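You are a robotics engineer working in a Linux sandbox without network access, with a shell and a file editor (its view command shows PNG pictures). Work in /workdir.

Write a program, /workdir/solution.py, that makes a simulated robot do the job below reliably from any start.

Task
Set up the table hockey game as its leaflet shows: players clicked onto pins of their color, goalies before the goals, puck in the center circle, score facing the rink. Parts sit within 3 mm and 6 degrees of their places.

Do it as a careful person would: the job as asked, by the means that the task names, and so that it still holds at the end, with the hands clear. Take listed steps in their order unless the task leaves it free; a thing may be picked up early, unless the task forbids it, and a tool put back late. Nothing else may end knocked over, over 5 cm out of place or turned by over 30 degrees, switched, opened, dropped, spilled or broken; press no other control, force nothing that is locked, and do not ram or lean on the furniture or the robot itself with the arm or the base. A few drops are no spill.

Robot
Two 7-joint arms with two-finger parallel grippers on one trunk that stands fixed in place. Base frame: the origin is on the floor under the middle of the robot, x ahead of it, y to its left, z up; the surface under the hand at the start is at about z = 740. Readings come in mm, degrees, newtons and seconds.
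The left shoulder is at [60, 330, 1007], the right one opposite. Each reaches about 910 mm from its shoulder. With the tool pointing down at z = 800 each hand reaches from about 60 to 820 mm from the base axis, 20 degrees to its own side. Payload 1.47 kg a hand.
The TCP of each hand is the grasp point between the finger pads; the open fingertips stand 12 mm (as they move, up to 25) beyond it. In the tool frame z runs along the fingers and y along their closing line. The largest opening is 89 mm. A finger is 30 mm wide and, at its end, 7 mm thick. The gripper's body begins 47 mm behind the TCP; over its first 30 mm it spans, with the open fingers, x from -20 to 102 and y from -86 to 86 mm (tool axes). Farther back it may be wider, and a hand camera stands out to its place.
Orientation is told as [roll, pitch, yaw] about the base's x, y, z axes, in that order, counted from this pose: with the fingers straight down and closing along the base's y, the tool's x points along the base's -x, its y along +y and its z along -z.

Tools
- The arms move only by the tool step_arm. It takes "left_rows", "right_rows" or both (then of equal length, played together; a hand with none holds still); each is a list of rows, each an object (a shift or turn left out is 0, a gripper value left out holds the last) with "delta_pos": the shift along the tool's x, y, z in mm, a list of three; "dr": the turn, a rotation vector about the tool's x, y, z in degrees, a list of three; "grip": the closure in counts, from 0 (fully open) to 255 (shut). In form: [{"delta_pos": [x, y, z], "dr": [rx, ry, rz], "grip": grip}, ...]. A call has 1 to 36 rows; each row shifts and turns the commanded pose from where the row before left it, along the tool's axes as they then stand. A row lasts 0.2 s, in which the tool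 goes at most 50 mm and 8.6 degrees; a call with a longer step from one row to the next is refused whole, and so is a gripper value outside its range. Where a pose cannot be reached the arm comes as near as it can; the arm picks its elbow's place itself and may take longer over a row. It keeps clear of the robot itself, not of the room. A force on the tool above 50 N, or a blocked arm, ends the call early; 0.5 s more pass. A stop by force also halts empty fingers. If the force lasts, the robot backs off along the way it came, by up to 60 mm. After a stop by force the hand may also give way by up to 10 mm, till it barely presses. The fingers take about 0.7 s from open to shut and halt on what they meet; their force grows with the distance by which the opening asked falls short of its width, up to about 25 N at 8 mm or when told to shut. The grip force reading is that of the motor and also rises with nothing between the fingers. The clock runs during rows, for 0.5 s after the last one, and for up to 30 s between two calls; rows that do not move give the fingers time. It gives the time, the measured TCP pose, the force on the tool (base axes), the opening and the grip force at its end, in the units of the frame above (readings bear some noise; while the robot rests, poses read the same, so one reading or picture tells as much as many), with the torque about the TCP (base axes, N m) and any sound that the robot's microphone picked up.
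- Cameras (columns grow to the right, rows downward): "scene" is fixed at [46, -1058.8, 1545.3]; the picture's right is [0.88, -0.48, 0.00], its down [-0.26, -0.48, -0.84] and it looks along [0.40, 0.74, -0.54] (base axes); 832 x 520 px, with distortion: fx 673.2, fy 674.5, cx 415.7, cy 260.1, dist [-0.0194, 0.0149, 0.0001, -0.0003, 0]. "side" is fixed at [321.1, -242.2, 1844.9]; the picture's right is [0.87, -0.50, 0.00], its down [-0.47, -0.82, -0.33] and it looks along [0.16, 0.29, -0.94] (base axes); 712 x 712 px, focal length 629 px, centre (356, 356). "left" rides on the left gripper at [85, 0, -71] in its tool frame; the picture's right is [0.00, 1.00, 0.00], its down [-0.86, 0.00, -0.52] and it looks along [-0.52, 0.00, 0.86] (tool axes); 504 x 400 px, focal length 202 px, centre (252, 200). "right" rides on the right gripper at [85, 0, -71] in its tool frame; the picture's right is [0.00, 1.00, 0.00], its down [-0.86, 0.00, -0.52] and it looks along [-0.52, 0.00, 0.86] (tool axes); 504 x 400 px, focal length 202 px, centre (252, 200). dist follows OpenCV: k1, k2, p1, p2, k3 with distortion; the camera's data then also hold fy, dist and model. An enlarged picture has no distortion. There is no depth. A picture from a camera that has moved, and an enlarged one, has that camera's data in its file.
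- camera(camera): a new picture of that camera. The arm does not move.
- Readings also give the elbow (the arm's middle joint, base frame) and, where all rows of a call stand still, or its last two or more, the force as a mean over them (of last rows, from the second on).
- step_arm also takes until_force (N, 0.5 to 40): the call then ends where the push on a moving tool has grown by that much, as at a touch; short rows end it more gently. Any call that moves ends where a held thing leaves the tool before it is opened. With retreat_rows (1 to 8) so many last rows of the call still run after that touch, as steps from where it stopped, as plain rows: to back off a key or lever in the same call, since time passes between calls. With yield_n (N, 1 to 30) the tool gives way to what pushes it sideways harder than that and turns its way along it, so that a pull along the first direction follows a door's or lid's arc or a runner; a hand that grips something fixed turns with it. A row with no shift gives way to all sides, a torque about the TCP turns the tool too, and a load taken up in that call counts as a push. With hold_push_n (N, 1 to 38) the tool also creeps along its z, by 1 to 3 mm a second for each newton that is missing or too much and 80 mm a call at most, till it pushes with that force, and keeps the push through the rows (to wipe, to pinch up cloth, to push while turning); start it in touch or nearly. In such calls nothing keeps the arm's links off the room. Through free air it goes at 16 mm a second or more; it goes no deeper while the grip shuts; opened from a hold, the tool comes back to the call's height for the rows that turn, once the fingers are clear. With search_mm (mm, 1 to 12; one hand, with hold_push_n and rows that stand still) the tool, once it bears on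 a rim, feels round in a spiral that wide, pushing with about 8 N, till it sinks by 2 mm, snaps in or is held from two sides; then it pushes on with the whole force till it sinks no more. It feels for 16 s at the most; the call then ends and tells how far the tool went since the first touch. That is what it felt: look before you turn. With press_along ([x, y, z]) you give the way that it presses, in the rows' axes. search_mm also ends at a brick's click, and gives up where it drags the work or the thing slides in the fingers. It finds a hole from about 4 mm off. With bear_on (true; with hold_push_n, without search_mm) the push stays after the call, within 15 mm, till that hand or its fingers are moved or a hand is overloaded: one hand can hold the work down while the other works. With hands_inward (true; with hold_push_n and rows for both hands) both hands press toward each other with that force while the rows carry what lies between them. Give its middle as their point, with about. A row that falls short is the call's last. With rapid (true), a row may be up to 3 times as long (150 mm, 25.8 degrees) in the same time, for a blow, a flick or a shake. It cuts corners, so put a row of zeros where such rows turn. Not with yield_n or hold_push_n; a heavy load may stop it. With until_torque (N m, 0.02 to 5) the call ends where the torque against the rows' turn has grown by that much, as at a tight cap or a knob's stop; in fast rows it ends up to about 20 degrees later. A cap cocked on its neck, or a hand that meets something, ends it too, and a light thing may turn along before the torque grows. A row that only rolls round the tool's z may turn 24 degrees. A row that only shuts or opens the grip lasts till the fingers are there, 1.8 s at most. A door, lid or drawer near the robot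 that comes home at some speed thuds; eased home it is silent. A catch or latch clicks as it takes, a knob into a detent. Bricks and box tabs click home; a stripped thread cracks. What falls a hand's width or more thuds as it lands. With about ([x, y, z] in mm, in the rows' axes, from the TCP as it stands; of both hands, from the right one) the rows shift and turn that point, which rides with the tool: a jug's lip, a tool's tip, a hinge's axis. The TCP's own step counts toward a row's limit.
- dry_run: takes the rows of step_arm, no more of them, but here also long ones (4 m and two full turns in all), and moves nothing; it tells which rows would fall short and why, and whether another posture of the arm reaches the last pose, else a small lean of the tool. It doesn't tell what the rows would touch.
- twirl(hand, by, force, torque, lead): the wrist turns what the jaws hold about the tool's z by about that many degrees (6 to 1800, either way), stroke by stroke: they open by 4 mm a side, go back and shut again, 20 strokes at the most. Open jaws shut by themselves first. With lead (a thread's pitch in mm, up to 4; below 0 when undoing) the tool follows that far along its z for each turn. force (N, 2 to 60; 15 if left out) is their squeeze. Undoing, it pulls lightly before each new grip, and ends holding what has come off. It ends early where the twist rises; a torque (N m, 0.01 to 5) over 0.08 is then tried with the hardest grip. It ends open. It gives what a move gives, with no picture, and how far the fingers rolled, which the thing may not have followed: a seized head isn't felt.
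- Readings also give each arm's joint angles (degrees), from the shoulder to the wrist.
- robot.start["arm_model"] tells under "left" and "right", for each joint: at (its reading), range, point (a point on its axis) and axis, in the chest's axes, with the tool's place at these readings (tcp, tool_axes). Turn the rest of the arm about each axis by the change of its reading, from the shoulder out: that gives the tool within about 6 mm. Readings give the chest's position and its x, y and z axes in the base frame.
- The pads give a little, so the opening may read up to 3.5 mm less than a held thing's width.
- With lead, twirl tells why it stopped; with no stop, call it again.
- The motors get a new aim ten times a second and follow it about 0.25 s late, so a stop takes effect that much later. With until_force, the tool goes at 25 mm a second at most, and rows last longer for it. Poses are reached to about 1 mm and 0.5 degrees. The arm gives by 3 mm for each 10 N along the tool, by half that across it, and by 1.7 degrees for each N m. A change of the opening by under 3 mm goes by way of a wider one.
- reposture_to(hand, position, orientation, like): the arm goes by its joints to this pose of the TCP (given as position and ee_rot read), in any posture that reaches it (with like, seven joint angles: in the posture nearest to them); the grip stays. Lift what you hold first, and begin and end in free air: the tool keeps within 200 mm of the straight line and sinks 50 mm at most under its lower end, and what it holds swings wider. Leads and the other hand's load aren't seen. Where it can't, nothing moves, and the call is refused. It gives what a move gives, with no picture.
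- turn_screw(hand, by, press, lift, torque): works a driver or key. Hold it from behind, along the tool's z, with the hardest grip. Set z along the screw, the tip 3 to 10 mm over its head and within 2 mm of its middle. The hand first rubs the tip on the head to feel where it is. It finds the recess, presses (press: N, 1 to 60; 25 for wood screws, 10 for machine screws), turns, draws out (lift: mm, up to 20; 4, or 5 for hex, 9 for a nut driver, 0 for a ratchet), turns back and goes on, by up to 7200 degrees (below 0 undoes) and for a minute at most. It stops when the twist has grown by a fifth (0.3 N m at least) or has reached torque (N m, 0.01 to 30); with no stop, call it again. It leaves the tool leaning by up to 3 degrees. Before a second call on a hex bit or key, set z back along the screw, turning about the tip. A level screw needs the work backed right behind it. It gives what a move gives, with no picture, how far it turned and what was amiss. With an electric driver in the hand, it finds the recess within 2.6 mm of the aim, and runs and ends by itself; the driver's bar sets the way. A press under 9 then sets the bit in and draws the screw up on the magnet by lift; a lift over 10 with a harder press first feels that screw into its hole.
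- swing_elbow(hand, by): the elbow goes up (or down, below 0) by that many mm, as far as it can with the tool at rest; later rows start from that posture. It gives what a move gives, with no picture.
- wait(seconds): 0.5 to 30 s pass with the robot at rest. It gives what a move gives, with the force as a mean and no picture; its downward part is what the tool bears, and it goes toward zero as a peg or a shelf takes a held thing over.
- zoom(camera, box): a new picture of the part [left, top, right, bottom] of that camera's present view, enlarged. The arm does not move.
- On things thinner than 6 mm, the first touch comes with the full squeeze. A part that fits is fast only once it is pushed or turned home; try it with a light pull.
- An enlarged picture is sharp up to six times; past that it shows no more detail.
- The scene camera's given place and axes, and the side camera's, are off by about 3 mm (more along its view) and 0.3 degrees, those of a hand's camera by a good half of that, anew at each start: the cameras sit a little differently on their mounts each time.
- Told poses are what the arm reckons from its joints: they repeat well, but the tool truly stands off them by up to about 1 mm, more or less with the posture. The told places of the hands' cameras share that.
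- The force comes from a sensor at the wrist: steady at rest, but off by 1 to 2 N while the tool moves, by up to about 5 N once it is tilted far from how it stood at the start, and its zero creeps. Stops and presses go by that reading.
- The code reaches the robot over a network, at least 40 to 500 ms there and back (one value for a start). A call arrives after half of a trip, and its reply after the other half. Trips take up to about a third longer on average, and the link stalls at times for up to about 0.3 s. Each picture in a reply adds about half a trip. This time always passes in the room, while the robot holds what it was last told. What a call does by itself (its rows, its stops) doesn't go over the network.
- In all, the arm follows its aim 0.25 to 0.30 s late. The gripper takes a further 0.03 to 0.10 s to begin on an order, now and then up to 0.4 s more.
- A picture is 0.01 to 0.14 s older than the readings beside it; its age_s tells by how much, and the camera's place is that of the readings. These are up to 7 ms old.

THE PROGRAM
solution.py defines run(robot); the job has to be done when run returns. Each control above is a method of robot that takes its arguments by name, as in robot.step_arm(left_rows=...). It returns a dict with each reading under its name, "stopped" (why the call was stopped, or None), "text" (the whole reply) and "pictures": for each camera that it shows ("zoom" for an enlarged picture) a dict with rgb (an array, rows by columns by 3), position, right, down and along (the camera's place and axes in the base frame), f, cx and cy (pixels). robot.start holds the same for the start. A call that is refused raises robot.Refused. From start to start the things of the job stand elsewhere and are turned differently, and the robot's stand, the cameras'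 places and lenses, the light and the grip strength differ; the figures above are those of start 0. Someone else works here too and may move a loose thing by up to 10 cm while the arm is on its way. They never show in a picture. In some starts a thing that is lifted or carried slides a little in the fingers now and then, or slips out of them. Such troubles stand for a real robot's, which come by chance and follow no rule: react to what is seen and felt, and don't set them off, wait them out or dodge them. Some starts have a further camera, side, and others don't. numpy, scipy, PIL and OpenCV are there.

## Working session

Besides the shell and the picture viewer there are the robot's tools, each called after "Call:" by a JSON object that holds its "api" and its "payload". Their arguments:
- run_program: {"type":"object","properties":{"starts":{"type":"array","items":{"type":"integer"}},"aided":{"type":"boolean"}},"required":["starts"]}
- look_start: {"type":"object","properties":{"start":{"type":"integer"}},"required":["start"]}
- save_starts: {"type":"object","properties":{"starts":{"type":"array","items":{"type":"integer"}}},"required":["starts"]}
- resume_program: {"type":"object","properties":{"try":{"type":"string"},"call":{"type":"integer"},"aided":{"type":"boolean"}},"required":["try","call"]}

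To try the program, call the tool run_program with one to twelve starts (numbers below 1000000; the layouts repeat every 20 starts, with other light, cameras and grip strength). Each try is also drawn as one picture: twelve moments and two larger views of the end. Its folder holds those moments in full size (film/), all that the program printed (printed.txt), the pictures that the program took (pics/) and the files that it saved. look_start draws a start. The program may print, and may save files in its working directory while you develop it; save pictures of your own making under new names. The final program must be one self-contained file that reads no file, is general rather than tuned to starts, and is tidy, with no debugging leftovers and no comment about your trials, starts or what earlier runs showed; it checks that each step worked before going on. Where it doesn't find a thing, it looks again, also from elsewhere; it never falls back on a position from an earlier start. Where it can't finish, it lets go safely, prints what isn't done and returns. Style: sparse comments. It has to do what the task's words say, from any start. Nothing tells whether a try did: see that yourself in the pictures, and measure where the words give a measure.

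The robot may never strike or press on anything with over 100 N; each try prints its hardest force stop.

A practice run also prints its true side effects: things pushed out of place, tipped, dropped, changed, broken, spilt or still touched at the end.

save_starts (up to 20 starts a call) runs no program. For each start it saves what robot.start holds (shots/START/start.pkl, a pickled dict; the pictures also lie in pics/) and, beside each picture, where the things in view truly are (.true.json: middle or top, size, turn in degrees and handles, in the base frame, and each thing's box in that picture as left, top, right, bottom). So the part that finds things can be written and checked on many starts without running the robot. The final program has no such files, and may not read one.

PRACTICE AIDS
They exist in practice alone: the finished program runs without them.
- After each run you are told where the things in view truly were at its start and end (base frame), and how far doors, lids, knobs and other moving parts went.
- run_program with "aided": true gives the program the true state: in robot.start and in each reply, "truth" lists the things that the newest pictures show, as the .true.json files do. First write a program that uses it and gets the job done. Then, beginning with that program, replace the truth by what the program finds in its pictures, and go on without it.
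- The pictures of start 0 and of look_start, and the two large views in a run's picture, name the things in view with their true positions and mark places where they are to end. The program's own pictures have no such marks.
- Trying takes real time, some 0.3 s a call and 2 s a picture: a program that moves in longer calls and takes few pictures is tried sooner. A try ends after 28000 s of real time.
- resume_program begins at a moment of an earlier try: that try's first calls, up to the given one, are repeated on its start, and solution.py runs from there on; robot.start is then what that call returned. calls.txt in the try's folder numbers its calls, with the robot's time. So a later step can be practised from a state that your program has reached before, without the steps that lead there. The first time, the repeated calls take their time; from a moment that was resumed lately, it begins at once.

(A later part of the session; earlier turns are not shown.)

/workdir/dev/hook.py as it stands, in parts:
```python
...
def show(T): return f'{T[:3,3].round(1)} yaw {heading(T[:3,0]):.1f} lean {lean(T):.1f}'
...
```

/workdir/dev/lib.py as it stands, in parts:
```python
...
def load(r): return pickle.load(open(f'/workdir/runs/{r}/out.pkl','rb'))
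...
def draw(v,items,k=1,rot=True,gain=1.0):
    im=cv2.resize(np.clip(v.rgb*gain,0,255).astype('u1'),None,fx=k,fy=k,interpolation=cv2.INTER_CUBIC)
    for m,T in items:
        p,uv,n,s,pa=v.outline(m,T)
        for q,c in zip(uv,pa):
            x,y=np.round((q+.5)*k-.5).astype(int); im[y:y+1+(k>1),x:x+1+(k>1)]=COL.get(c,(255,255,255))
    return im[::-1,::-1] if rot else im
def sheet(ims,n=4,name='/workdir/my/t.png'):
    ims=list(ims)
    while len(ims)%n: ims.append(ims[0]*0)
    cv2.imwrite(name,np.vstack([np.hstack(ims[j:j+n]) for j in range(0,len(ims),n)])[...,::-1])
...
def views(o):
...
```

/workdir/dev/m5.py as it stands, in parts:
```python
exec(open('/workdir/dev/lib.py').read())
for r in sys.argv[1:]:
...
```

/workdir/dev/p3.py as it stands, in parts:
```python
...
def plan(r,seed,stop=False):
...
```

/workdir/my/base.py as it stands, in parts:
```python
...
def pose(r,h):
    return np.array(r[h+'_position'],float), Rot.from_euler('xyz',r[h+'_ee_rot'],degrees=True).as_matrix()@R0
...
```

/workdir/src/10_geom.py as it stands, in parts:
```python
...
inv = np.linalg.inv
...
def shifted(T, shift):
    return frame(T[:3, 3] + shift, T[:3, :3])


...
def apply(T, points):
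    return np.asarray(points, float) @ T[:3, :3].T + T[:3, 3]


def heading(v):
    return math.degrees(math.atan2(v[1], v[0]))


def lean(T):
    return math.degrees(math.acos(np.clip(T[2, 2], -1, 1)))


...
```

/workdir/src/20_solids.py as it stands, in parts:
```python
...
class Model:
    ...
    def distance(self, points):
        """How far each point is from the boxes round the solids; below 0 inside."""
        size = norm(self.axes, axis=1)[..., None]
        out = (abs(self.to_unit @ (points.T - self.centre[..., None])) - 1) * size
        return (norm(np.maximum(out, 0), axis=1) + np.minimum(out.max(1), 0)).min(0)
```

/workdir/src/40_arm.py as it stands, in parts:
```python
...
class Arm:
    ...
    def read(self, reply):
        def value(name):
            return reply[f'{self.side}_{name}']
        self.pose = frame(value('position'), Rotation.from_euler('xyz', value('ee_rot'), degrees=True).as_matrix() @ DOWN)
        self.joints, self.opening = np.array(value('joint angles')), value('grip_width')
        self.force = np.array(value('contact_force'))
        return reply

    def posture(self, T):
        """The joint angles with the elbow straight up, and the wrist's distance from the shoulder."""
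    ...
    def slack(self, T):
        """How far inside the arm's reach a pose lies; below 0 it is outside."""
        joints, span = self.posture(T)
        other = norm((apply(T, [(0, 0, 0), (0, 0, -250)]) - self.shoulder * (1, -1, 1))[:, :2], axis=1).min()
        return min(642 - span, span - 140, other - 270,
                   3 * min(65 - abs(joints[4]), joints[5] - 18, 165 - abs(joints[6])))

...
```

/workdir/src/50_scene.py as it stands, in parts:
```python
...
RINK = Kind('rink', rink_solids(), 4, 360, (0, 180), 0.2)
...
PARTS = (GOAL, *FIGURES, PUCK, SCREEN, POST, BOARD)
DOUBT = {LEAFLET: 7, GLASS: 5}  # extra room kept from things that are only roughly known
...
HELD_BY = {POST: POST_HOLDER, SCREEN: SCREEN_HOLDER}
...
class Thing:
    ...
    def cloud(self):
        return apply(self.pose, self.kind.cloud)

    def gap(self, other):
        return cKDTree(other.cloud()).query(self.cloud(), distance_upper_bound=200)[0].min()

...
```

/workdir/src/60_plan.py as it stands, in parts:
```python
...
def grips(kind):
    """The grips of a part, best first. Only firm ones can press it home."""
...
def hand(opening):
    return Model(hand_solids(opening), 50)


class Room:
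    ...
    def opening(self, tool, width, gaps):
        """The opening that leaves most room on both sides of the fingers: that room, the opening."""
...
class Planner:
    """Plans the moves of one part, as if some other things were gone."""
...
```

```bash
cd /workdir; export OMP_NUM_THREADS=1 OPENBLAS_NUM_THREADS=1; for r in 38 56 37; do grep -n "MOVE post" runs/024_start$r/trace.txt | cut -c1-220; done; python3 dev/sum.py 024_start38 024_start56 024_start37 | grep -E "==|post|scoreb" | cut -c1-600
```

```text
229: 445  937.5 MOVE post right cost 0.2 from [ 572.2 -422.9  745.1] yaw 94.1 lean 0.0 to [585.  -30.7 760.2] yaw -90.1 lean 0.0 depth 20 grip [ 0.   0.  91.9] spin 0 tilt 0 w 9.9 (26, 20) 0s
271: 526 1113.2 MOVE post right cost 0.0 from [ 568.  -366.6  745.1] yaw 94.1 lean 0.0 to [584.8 -30.5 760.2] yaw -90.2 lean 0.0 depth 20 grip [ 0.   0.  91.9] spin -180 tilt 0 w 9.9 (26, 20) 0s
282: 541 1140.3 MOVE post right cost 0.0 from [ 565.5 -365.8  745.1] yaw 94.1 lean 0.0 to [584.8 -30.5 760.2] yaw -0.2 lean 0.0 depth 20 grip [ 0.   0.  91.9] spin 90 tilt 0 w 9.9 (26, 20) 0s
291: 553 1162.3 MOVE post right cost 0.0 from [ 573.1 -356.1  745.1] yaw 89.9 lean 0.0 to [ 584.5 -110.5  760.2] yaw 149.8 lean 0.0 depth 20 grip [-0.  -0.  91.9] spin -60 tilt 0 w 10.0 (26, 20) 0s
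300: 566 1187.9 MOVE post right cost 0.0 from [ 570.4 -415.3  745.1] yaw 89.3 lean 0.0 to [585.2 -30.3 760.2] yaw 149.8 lean 0.0 depth 20 grip [-0.  -0.  91.9] spin -60 tilt 0 w 10.0 (26, 20) 0s
307: 579 1212.7 MOVE post right cost 0.0 from [ 571.4 -412.9  745.2] yaw 90.2 lean 0.0 to [585.2 -30.3 760.2] yaw -60.2 lean 0.0 depth 20 grip [-0.  -0.  91.9] spin -210 tilt 0 w 10.0 (26, 20) 0s
316: 596 1243.1 MOVE post right cost 0.1 from [ 570.4 -412.4  745.2] yaw 90.2 lean 0.0 to [585.2 -30.3 760.2] yaw -120.2 lean 0.0 depth 20 grip [ 0.   0.  91.9] spin -150 tilt 0 w 10.0 (26, 20) 0s
325: 613 1274.9 MOVE post right cost 0.1 from [ 571.5 -409.9  745.2] yaw 90.2 lean 0.0 to [585.2 -30.3 760.2] yaw 29.8 lean 0.0 depth 20 grip [ 0.  -0.  91.9] spin 60 tilt 0 w 10.0 (26, 20) 0s
332: 625 1298.0 MOVE post right cost 1.0 from [ 570.1 -410.3  745.1] yaw 90.6 lean 0.0 to [585.2 -30.3 760.2] yaw -30.2 lean 0.0 depth 20 grip [-0.  -0.  91.9] spin -240 tilt 0 w 10.0 (26, 20) 0s
178: 345  796.6 MOVE post right cost 0.0 from [ 672.6 -413.1  744.7] yaw 116.8 lean 0.0 to [585.6 -82.4 760.1] yaw -90.2 lean 0.0 depth 20 grip [ 0.   0.  91.9] spin 0 tilt 0 w 9.9 (26, 20) 0s
196: 370  863.7 MOVE post right cost 0.0 from [ 647.3 -362.8  744.8] yaw 116.8 lean 0.0 to [ 585.4 -161.4  760.1] yaw -90.1 lean 0.0 depth 20 grip [ 0.   0.  91.9] spin 0 tilt 0 w 9.9 (26, 20) 0s
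282: 565 1218.8 MOVE post right cost 0.0 from [581.1 -82.5 760.1] yaw -90.3 lean 0.0 to [585.9 -80.7 760.1] yaw -90.2 lean 0.0 depth 20 grip [ 0.   0.  91.9] spin -180 tilt 0 w 9.9 (26, 20) 0s
298: 582 1257.6 MOVE post right cost 0.0 from [585.7 -81.4 760.1] yaw -90.3 lean 0.0 to [585.9 -80.7 760.1] yaw -90.2 lean 0.0 depth 20 grip [ 0.  -0.  91.9] spin 60 tilt 0 w 10.0 (26, 20) 0s
300: 585 1271.4 MOVE post right cost 0.0 from [589.4 -84.4 760.1] yaw -90.3 lean 0.0 to [585.9 -80.7 760.1] yaw -90.2 lean 0.0 depth 20 grip [ 0.  -0.  91.9] spin 60 tilt 0 w 10.0 (26, 20) 0s
302: 587 1273.4 MOVE post right cost 0.0 from [592.5 -86.6 760.1] yaw -90.3 lean 0.0 to [585.9 -80.7 760.1] yaw -90.2 lean 0.0 depth 20 grip [ 0.  -0.  91.9] spin 60 tilt 0 w 10.0 (26, 20) 0s
318: 604 1300.1 MOVE post right cost 0.0 from [591.8 -87.8 760.1] yaw -90.3 lean 0.0 to [585.9 -80.7 760.1] yaw -90.2 lean 0.0 depth 20 grip [-0.  -0.  91.9] spin -60 tilt 0 w 10.0 (26, 20) 0s
334: 621 1334.0 MOVE post right cost 0.0 from [588.5 -88.1 760.1] yaw -90.3 lean 0.0 to [ 585.5 -160.7  760.1] yaw -90.2 lean 0.0 depth 20 grip [ 0.  -0.  91.9] spin -120 tilt 0 w 10.0 (26, 20) 0s
336: 623 1341.0 MOVE post right cost 0.0 from [586.4 -90.8 760.1] yaw -90.3 lean 0.0 to [ 585.5 -160.7  760.1] yaw -90.2 lean 0.0 depth 20 grip [ 0.  -0.  91.9] spin -120 tilt 0 w 10.0 (26, 20) 0s
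352: 640 1369.7 MOVE post right cost 0.0 from [587.3 -91.1 760.1] yaw -90.3 lean 0.0 to [ 585.5 -160.7  760.1] yaw 59.8 lean 0.0 depth 20 grip [ 0.   0.  91.9] spin 0 tilt 0 w 9.9 (26, 20) 0s
354: 642 1380.9 MOVE post right cost 0.0 from [587.1 -87.1 760.1] yaw -90.3 lean 0.0 to [ 585.5 -160.7  760.1] yaw 59.8 lean 0.0 depth 20 grip [ 0.   0.  91.9] spin 0 tilt 0 w 9.9 (26, 20) 0s
356: 644 1382.8 MOVE post right cost 0.0 from [587.3 -83.1 760.1] yaw -90.3 lean 0.0 to [ 585.5 -160.7  760.1] yaw 59.8 lean 0.0 depth 20 grip [ 0.   0.  91.9] spin 0 tilt 0 w 9.9 (26, 20) 0s
358: 646 1384.8 MOVE post right cost 0.0 from [587.4 -79.8 760.1] yaw -90.3 lean 0.0 to [ 585.5 -160.7  760.1] yaw 59.8 lean 0.0 depth 20 grip [ 0.   0.  91.9] spin 0 tilt 0 w 9.9 (26, 20) 0s
374: 663 1409.6 MOVE post left cost 0.2 from [588.  -77.8 760.1] yaw -90.3 lean 0.0 to [585.9 -80.7 760.1] yaw -90.2 lean 0.0 depth 20 grip [ 0.   0.  91.9] spin 0 tilt 0 w 9.9 (26, 20) 0s
188: 360  895.7 MOVE post right cost 0.2 from [ 591.6 -368.7  744.9] yaw 88.4 lean 0.0 to [584.3  20.7 760.1] yaw -89.5 lean 0.0 depth 20 grip [ 0.   0.  91.9] spin 0 tilt 0 w 9.9 (26, 20) 0s
205: 385  974.0 MOVE post right cost 0.0 from [ 592.8 -312.5  745. ] yaw 88.4 lean 0.0 to [585.2 -60.4 760.1] yaw -89.6 lean 0.0 depth 20 grip [ 0.   0.  91.9] spin 0 tilt 0 w 9.9 (26, 20) 0s
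== 024_start38
445 post r c0.2 t0 !repose see[0.4 -0.5 0. ] 0.77 w9.6 d17 H[-0.8 -1.2 0.1 -0.4 6.1 0. ] 0.59 R(-0.5,0.2) SEARCH[-0.1, 1.0, -6.7] NOSEAT [1. -0.1 -17. ] 9.6 w9.6 d38 H[1.8 -0.3 0. -0.2 6.8 0. ] 0.53 R(0.,0.4) NOSEAT [0.1 0. -15.7] 9.6 w9.6 d37 H[0.6 0.5 0. 0.1 2.4 -0. ] 0.44 R(0.3,-0.3) NOSEAT [0.1 0.1 -14. ] 9.6 w9.6 d40 H[1.3 -0.4 -0. -0.1 8. 0. ] 0.40 R(-0.,0.2) NOSEAT [-0.1 0.1 -16.1] 9.6 w9.6 d37 H[0.4 -0.5 0. -0.2 1.8 0. ] 0.40 NOSEAT [-0.4 -0.2 -20.9] 9.6 w9.6 d15 H[-0.7 -0.1 0.1 0. -0.3 0. ] 0.61 NOSEAT [0.2 -0.3 -15.8] 9.6 w9.6 d14 H[-0.9 -0.1 -0. 0.4 -0.2 0. ] 0.63 NOSEAT [-0.4 -0.4 
526 post r c0.0 t0 see[-2.1 -0.1 0. ] 0.58 SETBACK the post could not be gripped (array([ 565.9, -366.7 FOUND 27 lacking [] 0s
541 post r c0.0 t0 see[4.1 0.8 0. ] 0.19 SETBACK the post is not where it was (array([ 565.5, -365.8, FOUND 27 lacking [] 0s
553 post r c0.0 t0 see[0.9 1.2 0. ] 0.71 w10.0 d3 H[-1.2 0.1 -0.1 -0. 3.3 0. ] 0.88 R(0.4,0.2) ok V(-0.1,-0.3,-0.) 0.94 R(0.4,0.2)
566 post r c0.0 t0 see[-1.5 -1.8 0. ] 0.18 SETBACK the post is not where it was (array([ 570.4, -415.3, FOUND 27 lacking [] 0s
579 post r c0.0 t0 see[1.6 -1.2 -0. ] 0.25 w0.0 d2 SETBACK the post could not be gripped (array([ 573. , -414.2 FOUND 27 lacking [] 0s
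596 post r c0.1 t0 see[-2.2 1.4 -0. ] 0.37 w0.0 d0 SETBACK the post could not be gripped (array([ 568.3, -411.  FOUND 27 lacking [] 0s
613 post r c0.1 t0 see[-2.4 0.8 0. ] 0.19 SETBACK the post is not where it was (array([ 571.5, -409.9, FOUND 27 lacking [] 0s
625 post r c1.0 t0 see[0.4 -1.8 -0. ] 0.13 SETBACK the post is not where it was (array([ 570.1, -410.3, FOUND 26 lacking ['post'] 0s !repose FOUND 26 lacking ['post'] 0s !repose FOUND 26 lacking ['post'] 0s !repose END cpu 76s
== 024_start56
345 post r c0.0 t0 !repose see[0.6 -0.3 0. ] 0.80 w9.6 d21 H[-0.9 -0.7 0. 0.1 1.7 -0. ] 0.65 R(-0.3,1.) SEARCH[-1.8, 1.1, -1.2] NOSEAT [-1.7 2.4 17.8] 9.6 w9.6 d37 H[1.8 -0.7 -0. -1.1 0.9 0. ] 0.71 R(-0.1,0.6) PRESS ok V(0.,2.3,-0.) 0.44 R(0.,0.3)
370 post r c0.0 t0 see[0.8 -0.5 0. ] 0.80 w9.6 d41 H[-2.1 -0.4 -0.1 0.1 2.3 -0. ] 0.70 R(0.1,0.7) SEARCH[-2.8, -1.1, -2.1] NOSEAT [-3. 0.2 -20.8] 9.6 w9.6 d55 H[1.9 0.2 0. -1.2 0.4 0. ] 0.48 R(0.1,0.5) NOSEAT [0.7 -0.7 -15.3] 9.6 w9.6 d57 H[1.8 0.4 0. -1. 0.1 0. ] 0.50 R(0.3,0.2) NOSEAT [0.3 0.1 -16.2] 9.6 w9.6 d58 H[0.7 -0.2 0. -1.3 1. 0. ] 0.49 R(-0.2,0.1) NOSEAT [0.3 0.5 -15.6] 9.6 w9.6 d56 H[-0.1 -0.1 -0.1 0. 2.2 -0. ] 0.41 NOSEAT [-0.3 0.2 -16.6] 9.6 w9.6 d38 H[0.2 -0. -0. 0.2 1.8 -0. ] 0.38 NOSEAT [-0.1 -0.7 -17.8] 9.6 w9.6 d38 H[0.1 -0.2 -0. 0.1 2.1 -0. ] 0.38 NOSEAT [-0.3 -0.3 -17.2] 9
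565 post r c0.0 t0 see[1.9 1.3 0. ] 0.63 w0.0 d7 SETBACK the post could not be gripped (array([582.9, -81.2,  FOUND 26 lacking ['post'] 0s
582 post r c0.0 t0 see[3.7 -3. 0. ] 0.24
585 post r c0.0 t0 see[3.1 -2.2 0. ] 0.25
587 post r c0.0 t0 see[2. 1.7 -0. ] 0.25 w0.0 d28 SETBACK the post could not be gripped (array([594.5, -84.9,  FOUND 26 lacking ['post'] 0s
604 post r c0.0 t0 see[-0.4 2.6 -0. ] 0.28 w0.0 d14 SETBACK the post could not be gripped (array([591.5, -85.2,  FOUND 26 lacking ['post'] 0s
621 post r c0.0 t0 see[-2.1 -2.6 0. ] 0.25
623 post r c0.0 t0 see[-0.6 -2.9 0. ] 0.31 w0.0 d8 SETBACK the post could not be gripped (array([585.8, -93.6,  FOUND 26 lacking ['post'] 0s
640 post r c0.0 t0 see[-0.1 4. -0. ] 0.45
642 post r c0.0 t0 see[0.1 4. -0. ] 0.44
644 post r c0.0 t0 see[0.2 3.3 -0. ] 0.47
646 post r c0.0 t0 see[-0.1 0.9 -0. ] 0.46 w0.0 d16 SETBACK the post could not be gripped (array([587.4, -78.9,  FOUND 26 lacking ['post'] 0s
663 post l c0.2 t0 !repose see[-1. 2.4 0. ] 0.50 w0.0 d41 SETBACK the post could not be gripped (array([587.1, -75.4,  FOUND 26 lacking ['post'] 0s END cpu 85s
== 024_start37
360 post r c0.2 t0 see[0.5 -1. 0. ] 0.82 w9.6 d18 H[0. -1. 0. 0.2 1.5 -0. ] 0.65 R(-0.,-0.4) SEARCH[-1.7, -0.3, -2.7] NOSEAT [-1.5 0.6 18.5] 9.6 w9.6 d42 H[-1.1 -0.5 0. -0.5 1.8 0. ] 0.53 R(0.3,-0.9) PRESS ok V(0.1,-1.1,-0.) 0.62 R(0.3,-1.)
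385 post r c0.0 t0 see[1. -1.7 -0. ] 0.70 w9.6 d39 H[0.7 -0.7 0. 0.1 0.7 -0. ] 0.61 R(-0.2,-0.1) SEARCH[0.4, 0.6, -1.8] NOSEAT [1.1 0.5 19. ] 9.6 w9.6 d22 H[-0.4 -0.7 -0. -0.4 1.6 0. ] 0.52 R(-0.1,-0.2) NOSEAT [-0.9 0.4 -12.3] 9.6 w9.6 d25 H[3. -0.5 0.1 -0.1 5.6 0. ] 0.72 R(0.,-0.3) NOSEAT [0.1 -0.4 -17.6] 9.6 w9.6 d26 H[2.3 -0.7 0.2 -0.7 0.2 0. ] 0.54 R(-0.,-0.) NOSEAT [-1.2 -0.3 -13.3] 9.6 w9.6 d24 H[0.6 -0.6 0.1 0. 2. -0. ] 0.29 NOSEAT [0.6 -0.1 -15.8] 9.6 w9.6 d49 H[0.4 -0.5 0.1 -0. 1.4 0. ] 0.30 NOSEAT [0. -0.3 -16.1] 9.6 w9.6 d50 H[0.7 -0.5 0.1 -0. 1.5 0. ] 0.27 NOSEAT [0. -0.3 -16.7] 9.
```

```bash
cd /workdir; export OMP_NUM_THREADS=1 OPENBLAS_NUM_THREADS=1; for r in runs/02[0-4]_start*; do r=$(basename $r); python3 dev/sum.py $r | grep -E " post " | cut -c1-230 | sed "s/^/$r /"; done
```

```text
020_start0 333 post r c1.2 t10 !repose see[0.1 -0.3 0. ] 0.86 w9.5 d28 H[-1.9 -0.2 0.1 -0.3 -0.2 -0. ] 0.77 R(-1.1,-0.7) ok V(-0.5,-0.6,0.) 0.84 R(-0.3,-0.4)
020_start0 349 post r c2.0 t20 !repose see[0.4 -0.2 0. ] 0.83 w10.0 d30 H[-0.2 -1.1 0. 0.4 -0.3 -0. ] 0.76 R(-1.4,-0.4) ok V(0.4,0.3,-0.) 0.79 R(-0.8,-0.3)
020_start10 345 post r c2.2 t20 !repose see[0.6 -0.4 0. ] 0.67 w10.1 d25 H[-0. -0.8 0.1 -0.3 -0.1 -0. ] 0.83 R(-0.4,0.5) ok V(0.3,0.9,0.) 0.78 R(-0.2,0.6)
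020_start10 361 post r c2.0 t20 see[1.1 -0. 0. ] 0.66 w10.1 d26 H[-0.3 -0.7 0. -0.3 -0.2 -0. ] 0.89 R(-0.4,-0.3) ok V(0.5,0.,-0.) 0.85 R(0.5,0.1)
020_start2 334 post r c0.2 t0 !repose see[0.5 -0.9 0. ] 0.89 w9.6 d18 H[-2.9 0.6 -0. 0.3 1.1 -0. ] 0.83 R(0.,0.2) ok V(0.1,1.5,-0.) 0.87 R(0.3,0.5)
020_start2 350 post r c0.0 t0 !repose see[0.7 -1.1 0. ] 0.82 w9.6 d29 H[-2.4 0.7 -0.1 0.2 1. -0. ] 0.83 R(-0.1,0.3) ok V(0.1,1.3,-0.) 0.87 R(-0.2,0.)
020_start3 337 post r c0.0 t0 see[0.2 -0.9 0. ] 0.74 w10.0 d12 H[-1.7 -0.4 -0.1 0.3 0.5 -0. ] 0.69 R(-1.6,0.2) ok V(0.1,1.1,-0.) 0.76 R(-0.6,0.2)
020_start3 350 post r c0.0 t0 see[-0. -0.7 0. ] 0.56 w9.6 d37 H[-0.9 0.7 -0. 0.1 0.2 -0. ] 0.84 R(0.5,0.7) ok V(0.5,1.1,-0.) 0.88 R(-0.2,0.)
020_start6 357 post r c0.2 t0 !repose see[0.3 -1.3 0. ] 0.85 w9.5 d18 H[-0.8 -0.5 -0.1 -0.2 0.4 0. ] 0.93 R(-1.5,0.1) ok V(-0.2,1.6,-0.) 0.93 R(-0.1,0.5)
020_start6 372 post r c0.0 t0 see[-0.1 -1.3 0. ] 0.76 w9.5 d38 H[-0.1 0.3 -0. -0.3 0.2 0. ] 0.90 R(-0.6,0.5) ok V(-0.2,1.,-0.) 0.89 R(-0.7,0.1)
021_start33 329 post r c0.0 t0 see[0.4 -0.4 0. ] 0.82 w9.8 d27 H[-0.9 -0.1 -0. -0.1 0.2 0. ] 0.86 R(-1.6,-0.6) ok V(-0.5,0.9,-0.) 0.86 R(-0.5,-0.4)
021_start33 342 post r c0.0 t0 !repose see[0.7 -0.3 0. ] 0.70 w9.8 d16 H[0.7 -0.2 0.1 -0.3 0.3 0. ] 0.84 R(0.3,0.2) ok V(-0.2,0.8,-0.) 0.88 R(-0.4,-0.)
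021_start35 328 post r c0.0 t0 see[-0. 0.1 0. ] 0.79 w10.1 d14 H[-2.7 0.4 -0.1 0.2 1.3 -0. ] 0.87 R(-1.1,0.3) ok V(-0.3,1.,0.) 0.94 R(-0.9,0.3)
021_start35 341 post r c0.0 t0 !repose see[0.2 -0.1 0. ] 0.68 w9.7 d20 H[-2. 0.6 -0.2 0.2 1.1 -0. ] 0.86 R(0.4,0.1) ok V(0.3,0.9,-0.) 0.91 R(-0.,0.)
022_start25 324 post r c0.2 t0 see[0.4 -0.4 0. ] 0.83 w9.9 d26 H[-3.9 0.4 -0.1 0.3 0.9 -0. ] 0.87 R(1.7,-0.8) ok V(1.4,0.1,0.) 0.92 R(1.1,-0.5)
022_start25 339 post r c0.0 t0 !repose see[0.2 -0.9 0. ] 0.70 w9.6 d24 H[-2. 0.4 -0.1 -0.1 0.5 0. ] 0.83 R(0.5,1.) ok V(-0.3,0.4,-0.) 0.92 R(-0.2,-0.5)
022_start27 343 post r c1.0 t10 ! stops so far: 1, the hardest at 50 N see[0.8 -0.3 0. ] 0.66 ! stops so far: 1, the hardest at 50 N ! stops so far: 1, the hardest at 50 N ! stops so far: 1, the hardest at 50 N w10.0 d23 ! stops so far: 1, th
022_start27 356 post r c2.0 t20 ! stops so far: 1, the hardest at 50 N see[0.8 -0.2 0. ] 0.70 ! stops so far: 1, the hardest at 50 N ! stops so far: 1, the hardest at 50 N ! stops so far: 1, the hardest at 50 N w10.0 d27 ! stops so far: 1, th
022_start31 395 post r c0.2 t0 !repose see[0.4 -0.5 0. ] 0.78 w9.9 d20 H[-2.5 -0.6 -0.1 -0.2 0.3 0. ] 0.82 R(-0.6,-0.6) ok V(-0.,0.5,-0.) 0.75 R(-0.3,-0.5)
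022_start31 411 post r c1.0 t10 !repose see[0.1 -1. 0. ] 0.60 w9.7 d25 H[-1.2 0.3 -0.1 0.1 -0.5 0. ] 0.79 R(0.6,-0.) ok V(0.6,0.8,-0.) 0.89 R(0.3,-0.3)
022_start32 358 post r c0.2 t0 !repose see[0.7 0.3 0. ] 0.68 w10.1 d14 H[-1.4 0.1 -0.1 0. -0. -0. ] 0.88 R(0.8,-0.7) ok V(0.4,-0.4,-0.) 0.82 R(0.,-0.2)
022_start32 373 post r c0.0 t0 see[-0.3 -0. 0. ] 0.70 w10.1 d8 H[-2.2 -0.6 -0.1 -0.1 1. 0. ] 0.74 R(-0.4,-0.4) ok V(1.2,0.5,0.) 0.73 R(1.8,-0.1)
022_start37 396 post r c0.2 t0 see[0.6 -0.9 0. ] 0.84 w9.6 d21 H[-2.2 -0.6 -0.2 0.3 0.7 -0. ] 0.69 R(0.9,-0.5) ok V(0.7,-0.2,-0.) 0.68 R(1.,-1.2)
022_start37 411 post r c0.0 t0 !repose see[0.3 -1.3 -0. ] 0.50 w9.6 d25 H[-2.6 -0.4 -0.1 -0.1 1. 0. ] 0.66 R(-0.3,0.2) ok V(-0.3,0.6,-0.) 0.68 R(-0.7,-0.3)
022_start39 369 post r c0.2 t0 !repose see[0.6 -0.5 0. ] 0.81 w9.6 d19 H[-2.7 -0.7 -0.2 -0. 1.2 0. ] 0.85 R(2.,-0.1) ok V(1.,1.1,-0.) 0.92 R(0.9,0.4)
022_start39 385 post r c0.0 t0 !repose see[0.8 -0.6 0. ] 0.67 w9.6 d21 H[-1.9 -0.6 -0.1 -0.1 1.1 0. ] 0.89 R(-0.9,0.3) ok V(-0.5,0.7,-0.) 0.83 R(-0.3,0.2)
022_start48 341 post r c0.0 t0 !repose see[-0.1 -1.1 0. ] 0.92 w9.6 d22 H[-3.8 -0.7 -0.1 -0.3 1. 0. ] 0.71 R(-0.1,-0.8) ok V(0.2,0.3,-0.) 0.79 R(0.5,-0.3)
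022_start48 356 post r c0.0 t0 !repose see[0.1 -0.7 0. ] 0.77 w9.6 d23 !stopped in row 6 (right hand): the held thing left the tool; the commanded pose is now the OPENING 9.6 0.0 [719.1, -435.8, 882.8] w0.0 d21 SETBACK the post slipped out (a
022_start48 376 post r c0.0 t0 see[0.6 1. 0. ] 0.90 w9.6 d42 H[-1.1 0.4 0. 0.1 0.6 -0. ] 0.87 R(0.5,0.4) ok V(-1.6,0.5,0.) 0.71 R(0.6,0.4)
022_start54 430 post r c0.2 t0 !repose see[-0.1 0.3 0. ] 0.90 w9.5 d23 H[-2.9 -0.3 -0.2 0. 0.9 -0. ] 0.86 R(0.8,-1.2) ok V(0.9,0.5,-0.) 0.82 R(0.8,-0.6)
022_start54 445 post r c0.0 t0 !repose see[0.3 0.1 0. ] 0.72 w9.5 d27 H[-1.7 -0.2 -0.2 0.2 -0.1 -0. ] 0.83 R(0.2,-0.2) ok V(0.1,0.7,-0.) 0.85 R(-0.2,-0.4)
022_start56 336 post r c0.0 t0 see[0.4 0.1 0. ] 0.74 w9.6 d11 H[-2.3 -0.3 -0.2 0.1 0.9 -0. ] 0.78 R(-0.2,1.3) ok V(0.,0.7,-0.) 0.73 R(-0.1,0.1)
022_start56 349 post r c0.0 t0 see[0.2 -0.3 0. ] 0.66 w9.6 d9 H[-1.3 -0.5 -0.1 -0.1 0.4 0. ] 0.50 R(-0.3,0.6) ok V(-0.5,0.3,-0.) 0.80 R(-0.6,-0.2)
024_start27 430 post r c1.2 t10 !repose see[1. -0.1 0. ] 0.65 w10.0 d21 H[-1.7 0.5 0. 0.1 1.1 0. ] 0.74 R(-0.3,-0.) ok V(0.3,-0.1,0.) 0.67 R(-0.3,-0.2)
024_start27 446 post r c2.0 t20 see[0.9 -0.3 0. ] 0.75 w10.0 d19 H[0.7 0.5 0.1 0.2 -0.3 0. ] 0.89 R(0.7,0.2) ok V(0.3,-0.3,-0.) 0.89 R(0.7,-0.1)
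024_start37 360 post r c0.2 t0 see[0.5 -1. 0. ] 0.82 w9.6 d18 H[0. -1. 0. 0.2 1.5 -0. ] 0.65 R(-0.,-0.4) SEARCH[-1.7, -0.3, -2.7] NOSEAT [-1.5 0.6 18.5] 9.6 w9.6 d42 H[-1.1 -0.5 0. -0.5 1.8 0. ] 0.53 R(0.3,-0.9) PRESS ok V(0.1,-1.1,-0.) 0.62 
024_start37 385 post r c0.0 t0 see[1. -1.7 -0. ] 0.70 w9.6 d39 H[0.7 -0.7 0. 0.1 0.7 -0. ] 0.61 R(-0.2,-0.1) SEARCH[0.4, 0.6, -1.8] NOSEAT [1.1 0.5 19. ] 9.6 w9.6 d22 H[-0.4 -0.7 -0. -0.4 1.6 0. ] 0.52 R(-0.1,-0.2) NOSEAT [-0.9 0.4 -12.3] 9.6
024_start38 445 post r c0.2 t0 !repose see[0.4 -0.5 0. ] 0.77 w9.6 d17 H[-0.8 -1.2 0.1 -0.4 6.1 0. ] 0.59 R(-0.5,0.2) SEARCH[-0.1, 1.0, -6.7] NOSEAT [1. -0.1 -17. ] 9.6 w9.6 d38 H[1.8 -0.3 0. -0.2 6.8 0. ] 0.53 R(0.,0.4) NOSEAT [0.1 0. -15.7]
024_start38 526 post r c0.0 t0 see[-2.1 -0.1 0. ] 0.58 SETBACK the post could not be gripped (array([ 565.9, -366.7 FOUND 27 lacking [] 0s
024_start38 541 post r c0.0 t0 see[4.1 0.8 0. ] 0.19 SETBACK the post is not where it was (array([ 565.5, -365.8, FOUND 27 lacking [] 0s
024_start38 553 post r c0.0 t0 see[0.9 1.2 0. ] 0.71 w10.0 d3 H[-1.2 0.1 -0.1 -0. 3.3 0. ] 0.88 R(0.4,0.2) ok V(-0.1,-0.3,-0.) 0.94 R(0.4,0.2)
024_start38 566 post r c0.0 t0 see[-1.5 -1.8 0. ] 0.18 SETBACK the post is not where it was (array([ 570.4, -415.3, FOUND 27 lacking [] 0s
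024_start38 579 post r c0.0 t0 see[1.6 -1.2 -0. ] 0.25 w0.0 d2 SETBACK the post could not be gripped (array([ 573. , -414.2 FOUND 27 lacking [] 0s
024_start38 596 post r c0.1 t0 see[-2.2 1.4 -0. ] 0.37 w0.0 d0 SETBACK the post could not be gripped (array([ 568.3, -411.  FOUND 27 lacking [] 0s
024_start38 613 post r c0.1 t0 see[-2.4 0.8 0. ] 0.19 SETBACK the post is not where it was (array([ 571.5, -409.9, FOUND 27 lacking [] 0s
024_start38 625 post r c1.0 t0 see[0.4 -1.8 -0. ] 0.13 SETBACK the post is not where it was (array([ 570.1, -410.3, FOUND 26 lacking ['post'] 0s !repose FOUND 26 lacking ['post'] 0s !repose FOUND 26 lacking ['post'] 0s !repose END cpu 76s
024_start39 336 post r c0.2 t0 !repose see[0.9 -0.2 0. ] 0.81 w9.6 d8 H[-0.6 -0.6 -0.1 0. 0.7 -0. ] 0.83 R(1.7,-0.2) ok V(0.7,0.6,-0.) 0.95 R(0.6,0.1)
024_start39 352 post r c0.0 t0 see[0.7 -0.3 0. ] 0.68 w9.6 d6 H[-1.3 0. -0.2 0.1 1. -0. ] 0.77 R(0.3,0.2) ok V(0.2,1.,-0.) 0.87 R(0.1,0.4)
024_start41 368 post r c0.0 t0 see[-0.1 -0.1 0. ] 0.88 w9.7 d63 H[-1.2 -0.8 -0. -0. 0.9 0. ] 0.79 R(-1.,0.) ok V(0.,1.2,-0.) 0.83 R(0.1,0.4)
024_start41 381 post r c0.0 t0 see[-0.2 -0.4 0. ] 0.69 w9.7 d64 H[-1.3 -0.3 -0. -0.3 2.2 0. ] 0.83 R(0.3,1.1) ok V(0.,0.4,-0.) 0.81 R(-0.3,-0.7)
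024_start49 354 post r c0.2 t0 see[0.5 -0.4 0. ] 0.90 w10.1 d17 H[-2.7 -0.5 -0.1 -0.2 1. 0. ] 0.92 R(-0.1,-0.3) ok V(-0.3,0.9,-0.) 0.87 R(-0.5,0.2)
024_start49 369 post r c0.0 t0 !repose see[0.4 -0.2 0. ] 0.81 w9.5 d25 H[-2.8 -0.6 -0.1 0. 0.6 0. ] 0.73 R(0.6,0.8) ok V(0.,0.4,0.) 0.73 R(0.2,-0.3) FOUND 26 lacking ['scoreboard'] 4s !repose FOUND 27 lacking [] 4s
024_start53 355 post r c0.0 t0 see[-0. -0.7 0. ] 0.84 w9.6 d50 H[-1.4 -0. -0.1 -0.1 0.1 0. ] 0.87 R(-1.4,0.3) ok V(-0.2,1.3,-0.) 0.78 R(-0.4,0.1)
024_start53 368 post r c0.0 t0 see[-0. -0.9 0. ] 0.68 w9.6 d50 H[-2.5 0.5 -0.1 -0. 0.5 0. ] 0.85 R(0.4,0.3) ok V(0.,1.1,0.) 0.78 R(-0.4,0.)
024_start54 335 post r c0.2 t0 !repose see[-0.1 0.3 0. ] 0.88 w9.5 d15 H[-3.2 -0.4 -0.1 -0.1 2.4 0. ] 0.75 R(0.2,-1.7) ok V(0.2,0.2,-0.) 0.77 R(0.4,-0.7)
024_start54 351 post r c0.0 t0 see[-0.2 -0.1 0. ] 0.69 w9.5 d40 H[-2. 0.4 0. 0.4 2.5 -0. ] 0.76 R(0.,0.1) SEARCH[0.9, -2.9, -21.6] ok V(0.2,0.7,-0.) 0.80 R(-0.,-0.2)
024_start56 345 post r c0.0 t0 !repose see[0.6 -0.3 0. ] 0.80 w9.6 d21 H[-0.9 -0.7 0. 0.1 1.7 -0. ] 0.65 R(-0.3,1.) SEARCH[-1.8, 1.1, -1.2] NOSEAT [-1.7 2.4 17.8] 9.6 w9.6 d37 H[1.8 -0.7 -0. -1.1 0.9 0. ] 0.71 R(-0.1,0.6) PRESS ok V(0.,2.3,-0
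024_start56 370 post r c0.0 t0 see[0.8 -0.5 0. ] 0.80 w9.6 d41 H[-2.1 -0.4 -0.1 0.1 2.3 -0. ] 0.70 R(0.1,0.7) SEARCH[-2.8, -1.1, -2.1] NOSEAT [-3. 0.2 -20.8] 9.6 w9.6 d55 H[1.9 0.2 0. -1.2 0.4 0. ] 0.48 R(0.1,0.5) NOSEAT [0.7 -0.7 -15.3] 9.6 
024_start56 565 post r c0.0 t0 see[1.9 1.3 0. ] 0.63 w0.0 d7 SETBACK the post could not be gripped (array([582.9, -81.2,  FOUND 26 lacking ['post'] 0s
024_start56 582 post r c0.0 t0 see[3.7 -3. 0. ] 0.24
024_start56 585 post r c0.0 t0 see[3.1 -2.2 0. ] 0.25
024_start56 587 post r c0.0 t0 see[2. 1.7 -0. ] 0.25 w0.0 d28 SETBACK the post could not be gripped (array([594.5, -84.9,  FOUND 26 lacking ['post'] 0s
024_start56 604 post r c0.0 t0 see[-0.4 2.6 -0. ] 0.28 w0.0 d14 SETBACK the post could not be gripped (array([591.5, -85.2,  FOUND 26 lacking ['post'] 0s
024_start56 621 post r c0.0 t0 see[-2.1 -2.6 0. ] 0.25
024_start56 623 post r c0.0 t0 see[-0.6 -2.9 0. ] 0.31 w0.0 d8 SETBACK the post could not be gripped (array([585.8, -93.6,  FOUND 26 lacking ['post'] 0s
024_start56 640 post r c0.0 t0 see[-0.1 4. -0. ] 0.45
024_start56 642 post r c0.0 t0 see[0.1 4. -0. ] 0.44
024_start56 644 post r c0.0 t0 see[0.2 3.3 -0. ] 0.47
024_start56 646 post r c0.0 t0 see[-0.1 0.9 -0. ] 0.46 w0.0 d16 SETBACK the post could not be gripped (array([587.4, -78.9,  FOUND 26 lacking ['post'] 0s
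024_start56 663 post l c0.2 t0 !repose see[-1. 2.4 0. ] 0.50 w0.0 d41 SETBACK the post could not be gripped (array([587.1, -75.4,  FOUND 26 lacking ['post'] 0s END cpu 85s
```

```bash
cd /workdir; export OMP_NUM_THREADS=1 OPENBLAS_NUM_THREADS=1; cat > dev/f2.py <<'E'
"""f2.py k run:view ..."""
exec(open('/workdir/dev/lib.py').read())
K={k.name:k for k in (RINK,*PARTS,*HELD_BY.values())}
ims=[]; C={}
for a in sys.argv[2:]:
    r,i=a.split(':'); i=int(i)
    if r not in C: o=load(r); C[r]=o,views(o)
    o,V=C[r]
    items=[(K[f[1]].model,f[4]) for f in o['fits'] if f[2]==i and f[1] in K and f[0]!='refresh']
    im=np.ascontiguousarray(draw(V[i],items,1,gain=1.2)); cv2.putText(im,a,(4,16),0,.5,(0,255,0),2); ims.append(im)
sheet(ims,int(sys.argv[1]))
E
grep -h "fit measure_load post" runs/024_start38/trace.txt runs/024_start56/trace.txt runs/024_start37/trace.txt runs/022_start37/trace.txt runs/022_start56/trace.txt | cut -c1-110 | awk 'NR==1||1' | head -50
```

```text
 455  966.7   fit measure_load post v 108 [-0.8 -1.2  0.1 -0.4  6.1  0. ] 0.59
 466 1001.0   fit measure_load post v 109 [ 1.8 -0.3  0.  -0.2  6.8  0. ] 0.53
 473 1012.8   fit measure_load post v 110 [ 0.6  0.5  0.   0.1  2.4 -0. ] 0.44
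 480 1024.2   fit measure_load post v 111 [ 1.3 -0.4 -0.  -0.1  8.   0. ] 0.40
 487 1042.2   fit measure_load post v 112 [ 0.4 -0.5  0.  -0.2  1.8  0. ] 0.40
 494 1053.6   fit measure_load post v 113 [-0.7 -0.1  0.1  0.  -0.3  0. ] 0.61
 501 1065.0   fit measure_load post v 114 [-0.9 -0.1 -0.   0.4 -0.2  0. ] 0.63
 508 1076.5   fit measure_load post v 115 [-0.8 -0.1  0.1  0.3 -1.   0. ] 0.62
 561 1179.1   fit measure_load post v 137 [-1.2  0.1 -0.1 -0.   3.3  0. ] 0.88
 355  823.4   fit measure_load post v 98 [-0.9 -0.7  0.   0.1  1.7 -0. ] 0.65
 364  852.9   fit measure_load post v 99 [ 1.8 -0.7 -0.  -1.1  0.9  0. ] 0.71
 379  890.3   fit measure_load post v 102 [-2.1 -0.4 -0.1  0.1  2.3 -0. ] 0.70
 390  924.2   fit measure_load post v 103 [ 1.9  0.2  0.  -1.2  0.4  0. ] 0.48
 397  936.5   fit measure_load post v 104 [ 1.8  0.4  0.  -1.   0.1  0. ] 0.50
 404  948.8   fit measure_load post v 105 [ 0.7 -0.2  0.  -1.3  1.   0. ] 0.49
 411  965.9   fit measure_load post v 106 [-0.1 -0.1 -0.1  0.   2.2 -0. ] 0.41
 418  978.1   fit measure_load post v 107 [ 0.2 -0.  -0.   0.2  1.8 -0. ] 0.38
 425  990.3   fit measure_load post v 108 [ 0.1 -0.2 -0.   0.1  2.1 -0. ] 0.38
 432 1002.5   fit measure_load post v 109 [ 0.2  0.1 -0.1  0.1  2.2 -0. ] 0.40
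 370  930.3   fit measure_load post v 104 [ 0.  -1.   0.   0.2  1.5 -0. ] 0.65
 379  961.9   fit measure_load post v 105 [-1.1 -0.5  0.  -0.5  1.8  0. ] 0.53
 394 1003.2   fit measure_load post v 108 [ 0.7 -0.7  0.   0.1  0.7 -0. ] 0.61
 403 1034.6   fit measure_load post v 109 [-0.4 -0.7 -0.  -0.4  1.6  0. ] 0.52
 412 1052.1   fit measure_load post v 110 [ 3.  -0.5  0.1 -0.1  5.6  0. ] 0.72
 419 1066.0   fit measure_load post v 111 [ 2.3 -0.7  0.2 -0.7  0.2  0. ] 0.54
 426 1085.7   fit measure_load post v 112 [ 0.6 -0.6  0.1  0.   2.  -0. ] 0.29
 433 1099.3   fit measure_load post v 113 [ 0.4 -0.5  0.1 -0.   1.4  0. ] 0.30
 440 1112.8   fit measure_load post v 114 [ 0.7 -0.5  0.1 -0.   1.5  0. ] 0.27
 447 1126.4   fit measure_load post v 115 [ 0.6 -0.5  0.1  0.1  2.2 -0. ] 0.30
 406  968.1   fit measure_load post v 112 [-2.2 -0.6 -0.2  0.3  0.7 -0. ] 0.69
 421 1011.8   fit measure_load post v 115 [-2.6 -0.4 -0.1 -0.1  1.   0. ] 0.66
 344  765.7   fit measure_load post v 98 [-2.3 -0.3 -0.2  0.1  0.9 -0. ] 0.78
 357  795.0   fit measure_load post v 101 [-1.3 -0.5 -0.1 -0.1  0.4  0. ] 0.50
```

```bash
cd /workdir; export OMP_NUM_THREADS=1 OPENBLAS_NUM_THREADS=1; python3 dev/f2.py 3 024_start38:108 024_start56:98 024_start37:104 022_start37:112 022_start56:98 024_start38:109
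```

```text
(no output)
```

View /workdir/my/t.png

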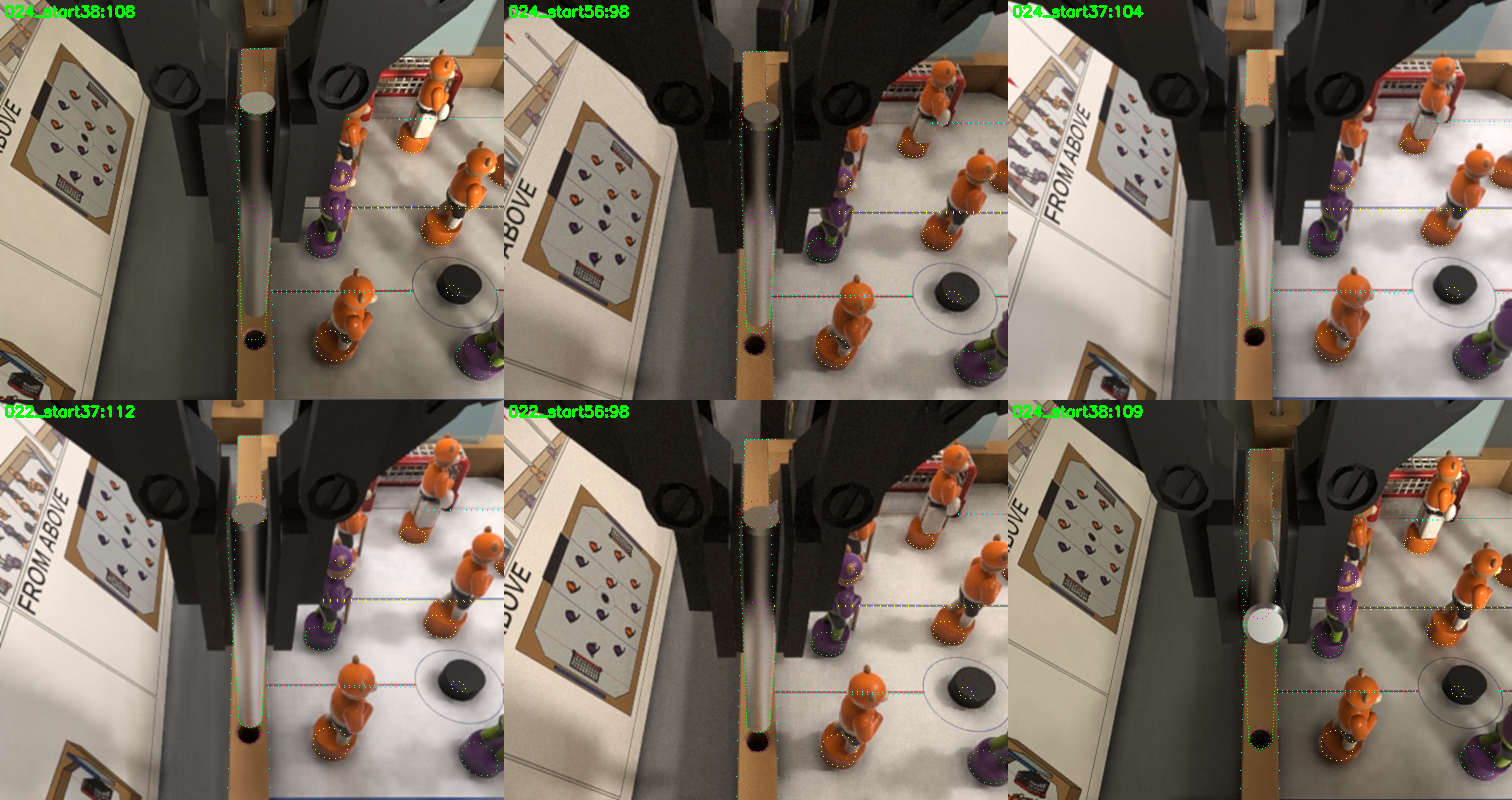

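```bash
cd /workdir; export OMP_NUM_THREADS=1 OPENBLAS_NUM_THREADS=1; cat > dev/p4.py <<'E'
__name__='x'; exec(open('/workdir/dev/p3.py').read())
def why(S,t,pose,arms,taking=True,n=4):
    P=Planner(S,arms,t); out=[]
    for g,a in product(grips(t.kind),arms):
        T=pose@(g.entry if taking else g.pose); sl=min(a.slack(T),a.slack(shifted(T,Z*45)))
        if sl<-60: continue
        r,o=P.room.opening(T,g.span if taking else g.width,(8,5,3) if taking else (5,3.5,2))
        b=min((hand(o).distance(apply(inv(T),x.cloud())).min()-DOUBT.get(x.kind,0),x.kind.name) for x in S.things if x is not t)
        G=g.entry
        out.append((min(sl/5,r-2),f'{a.side[0]} spin{heading(G[:3,1])-90:.0f} tilt{180-lean(G):.0f} w{g.width:.0f} slack{sl:.0f} room{r:.1f} {b[1]} J{a.posture(T)[0].round()}'))
    print('   ','\n    '.join(s for _,s in sorted(out,reverse=True)[:n]))
S,arms,things,places=plan(sys.argv[1],int(sys.argv[2]),True)
for t in things:
    print(t.kind.name,show(t.pose),[(o.kind.name,o.pose[:2,3].round().tolist(),round(o.gap(t))) for o in sorted(S.things,key=t.gap)[1:5]]); why(S,t,t.pose,arms,n=8)
for p in places: print('place',show(p.pose)); why(S,things[0],p.pose,arms,False)
E
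python3 dev/p4.py 024_start55 0; python3 dev/sum.py 024_start55; grep -c . runs/024_start55/trace.txt; python3 - <<'E'
import json,glob
for f in glob.glob('/workdir/shots/15/pics/*scene*.true.json'):
    for t in json.load(open(f))['things']: print(t['name'],t['centre'],t.get('yaw'),t.get('size'))
E
```

```text
goal [ 521.4  -549.05  740.11] yaw -169.13 lean 0.00 [('glass', [571.0, -649.0], 29), ('post holder', [614.0, -462.0], 44), ('orange skater', [450.0, -468.0], 55), ('post', [611.0, -490.0], 65)]
    r spin-180 tilt20 w65 slack-3 room-0.3 glass J[-26.  20.   0. 132.  45.  17. 101.]
    r spin0 tilt20 w65 slack-3 room-0.3 glass J[-26.  20.   0. 132.  45.  17. -79.]
    r spin-2 tilt14 w65 slack-16 room1.8 glass J[-26.  20.   0. 134.  -9.  13. -27.]
    r spin-182 tilt14 w65 slack-16 room1.8 glass J[-26.  20.   0. 134.  -9.  13. 153.]
    r spin3 tilt30 w65 slack-16 room2.5 glass J[ -30.   21.    0.  130.   70.   25. -106.]
    r spin-177 tilt30 w65 slack-16 room2.5 glass J[-30.  21.   0. 130.  70.  25.  74.]
    r spin-2 tilt14 w65 slack-14 room-2.1 glass J[-26.  20.   0. 133. -10.  13. -26.]
    r spin-182 tilt14 w65 slack-14 room-2.1 glass J[-26.  20.   0. 133. -10.  13. 154.]
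place [ 469.12 -275.5   756.18] yaw 89.86 lean 0.00
    r spin5 tilt31 w69 slack80 room5.0 rink J[ 19.  16.   0. 132. -38.  50. 138.]
    r spin5 tilt31 w68 slack79 room5.0 rink J[ 20.  16.   0. 131. -37.  51. 139.]
    r spin5 tilt31 w65 slack78 room5.0 rink J[ 21.  16.   0. 130. -36.  52. 139.]
    r spin3 tilt30 w69 slack80 room5.0 rink J[ 19.  16.   0. 132. -38.  50. 138.]
== 024_start55
 !repose FOUND 27 lacking [] 42s
82 goal l c0.0 t0 see[-0.1 0.6 -0. ] 0.65 w64.8 d38 H[1.8 -0.6 0.1 0.2 -0.1 0.3] 0.67 R(-0.6,0.8) ok V(0.4,-0.7,-0.1) 0.63 R(0.,0.3) NO MOVE !repose FOUND 27 lacking [] 0s NO MOVE !repose FOUND 27 lacking [] 0s NO MOVE END cpu 70s
66
toy goal [722.0, 222.0, 759.0] 73.0 [34.0, 70.0, 38.0]
end screen [621.0, 213.0, 778.0] -93.0 [110.0, 6.0, 66.0]
scoreboard post [610.0, -489.0, 795.0] -94.0 [10.0, 10.0, 100.0]
toy goal [533.0, -545.0, 759.0] -169.0 [34.0, 70.0, 38.0]
end screen [571.0, 215.0, 778.0] -93.0 [110.0, 6.0, 66.0]
scoreboard post [615.0, -433.0, 795.0] -94.0 [10.0, 10.0, 100.0]
toy scoreboard [723.0, -478.0, 763.0] -131.0 [120.0, 22.0, 46.0]
toy puck [773.0, 124.0, 745.0] -94.0 [22.0, 22.0, 10.0]
purple toy goalie [297.0, 301.0, 772.0] 11.0 [28.0, 29.0, 65.0]
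purple toy skater [449.0, 243.0, 772.0] -31.0 [28.0, 29.0, 65.0]
purple toy skater [283.0, -42.0, 772.0] -142.0 [28.0, 29.0, 65.0]
purple toy skater [682.0, 93.0, 772.0] 161.0 [28.0, 29.0, 65.0]
purple toy skater [322.0, 197.0, 772.0] 157.0 [28.0, 29.0, 65.0]
purple toy skater [466.0, 154.0, 772.0] -127.0 [28.0, 29.0, 65.0]
orange toy goalie [317.0, -505.0, 772.0] 81.0 [28.0, 29.0, 65.0]
orange toy skater [336.0, -407.0, 772.0] 146.0 [28.0, 29.0, 65.0]
```

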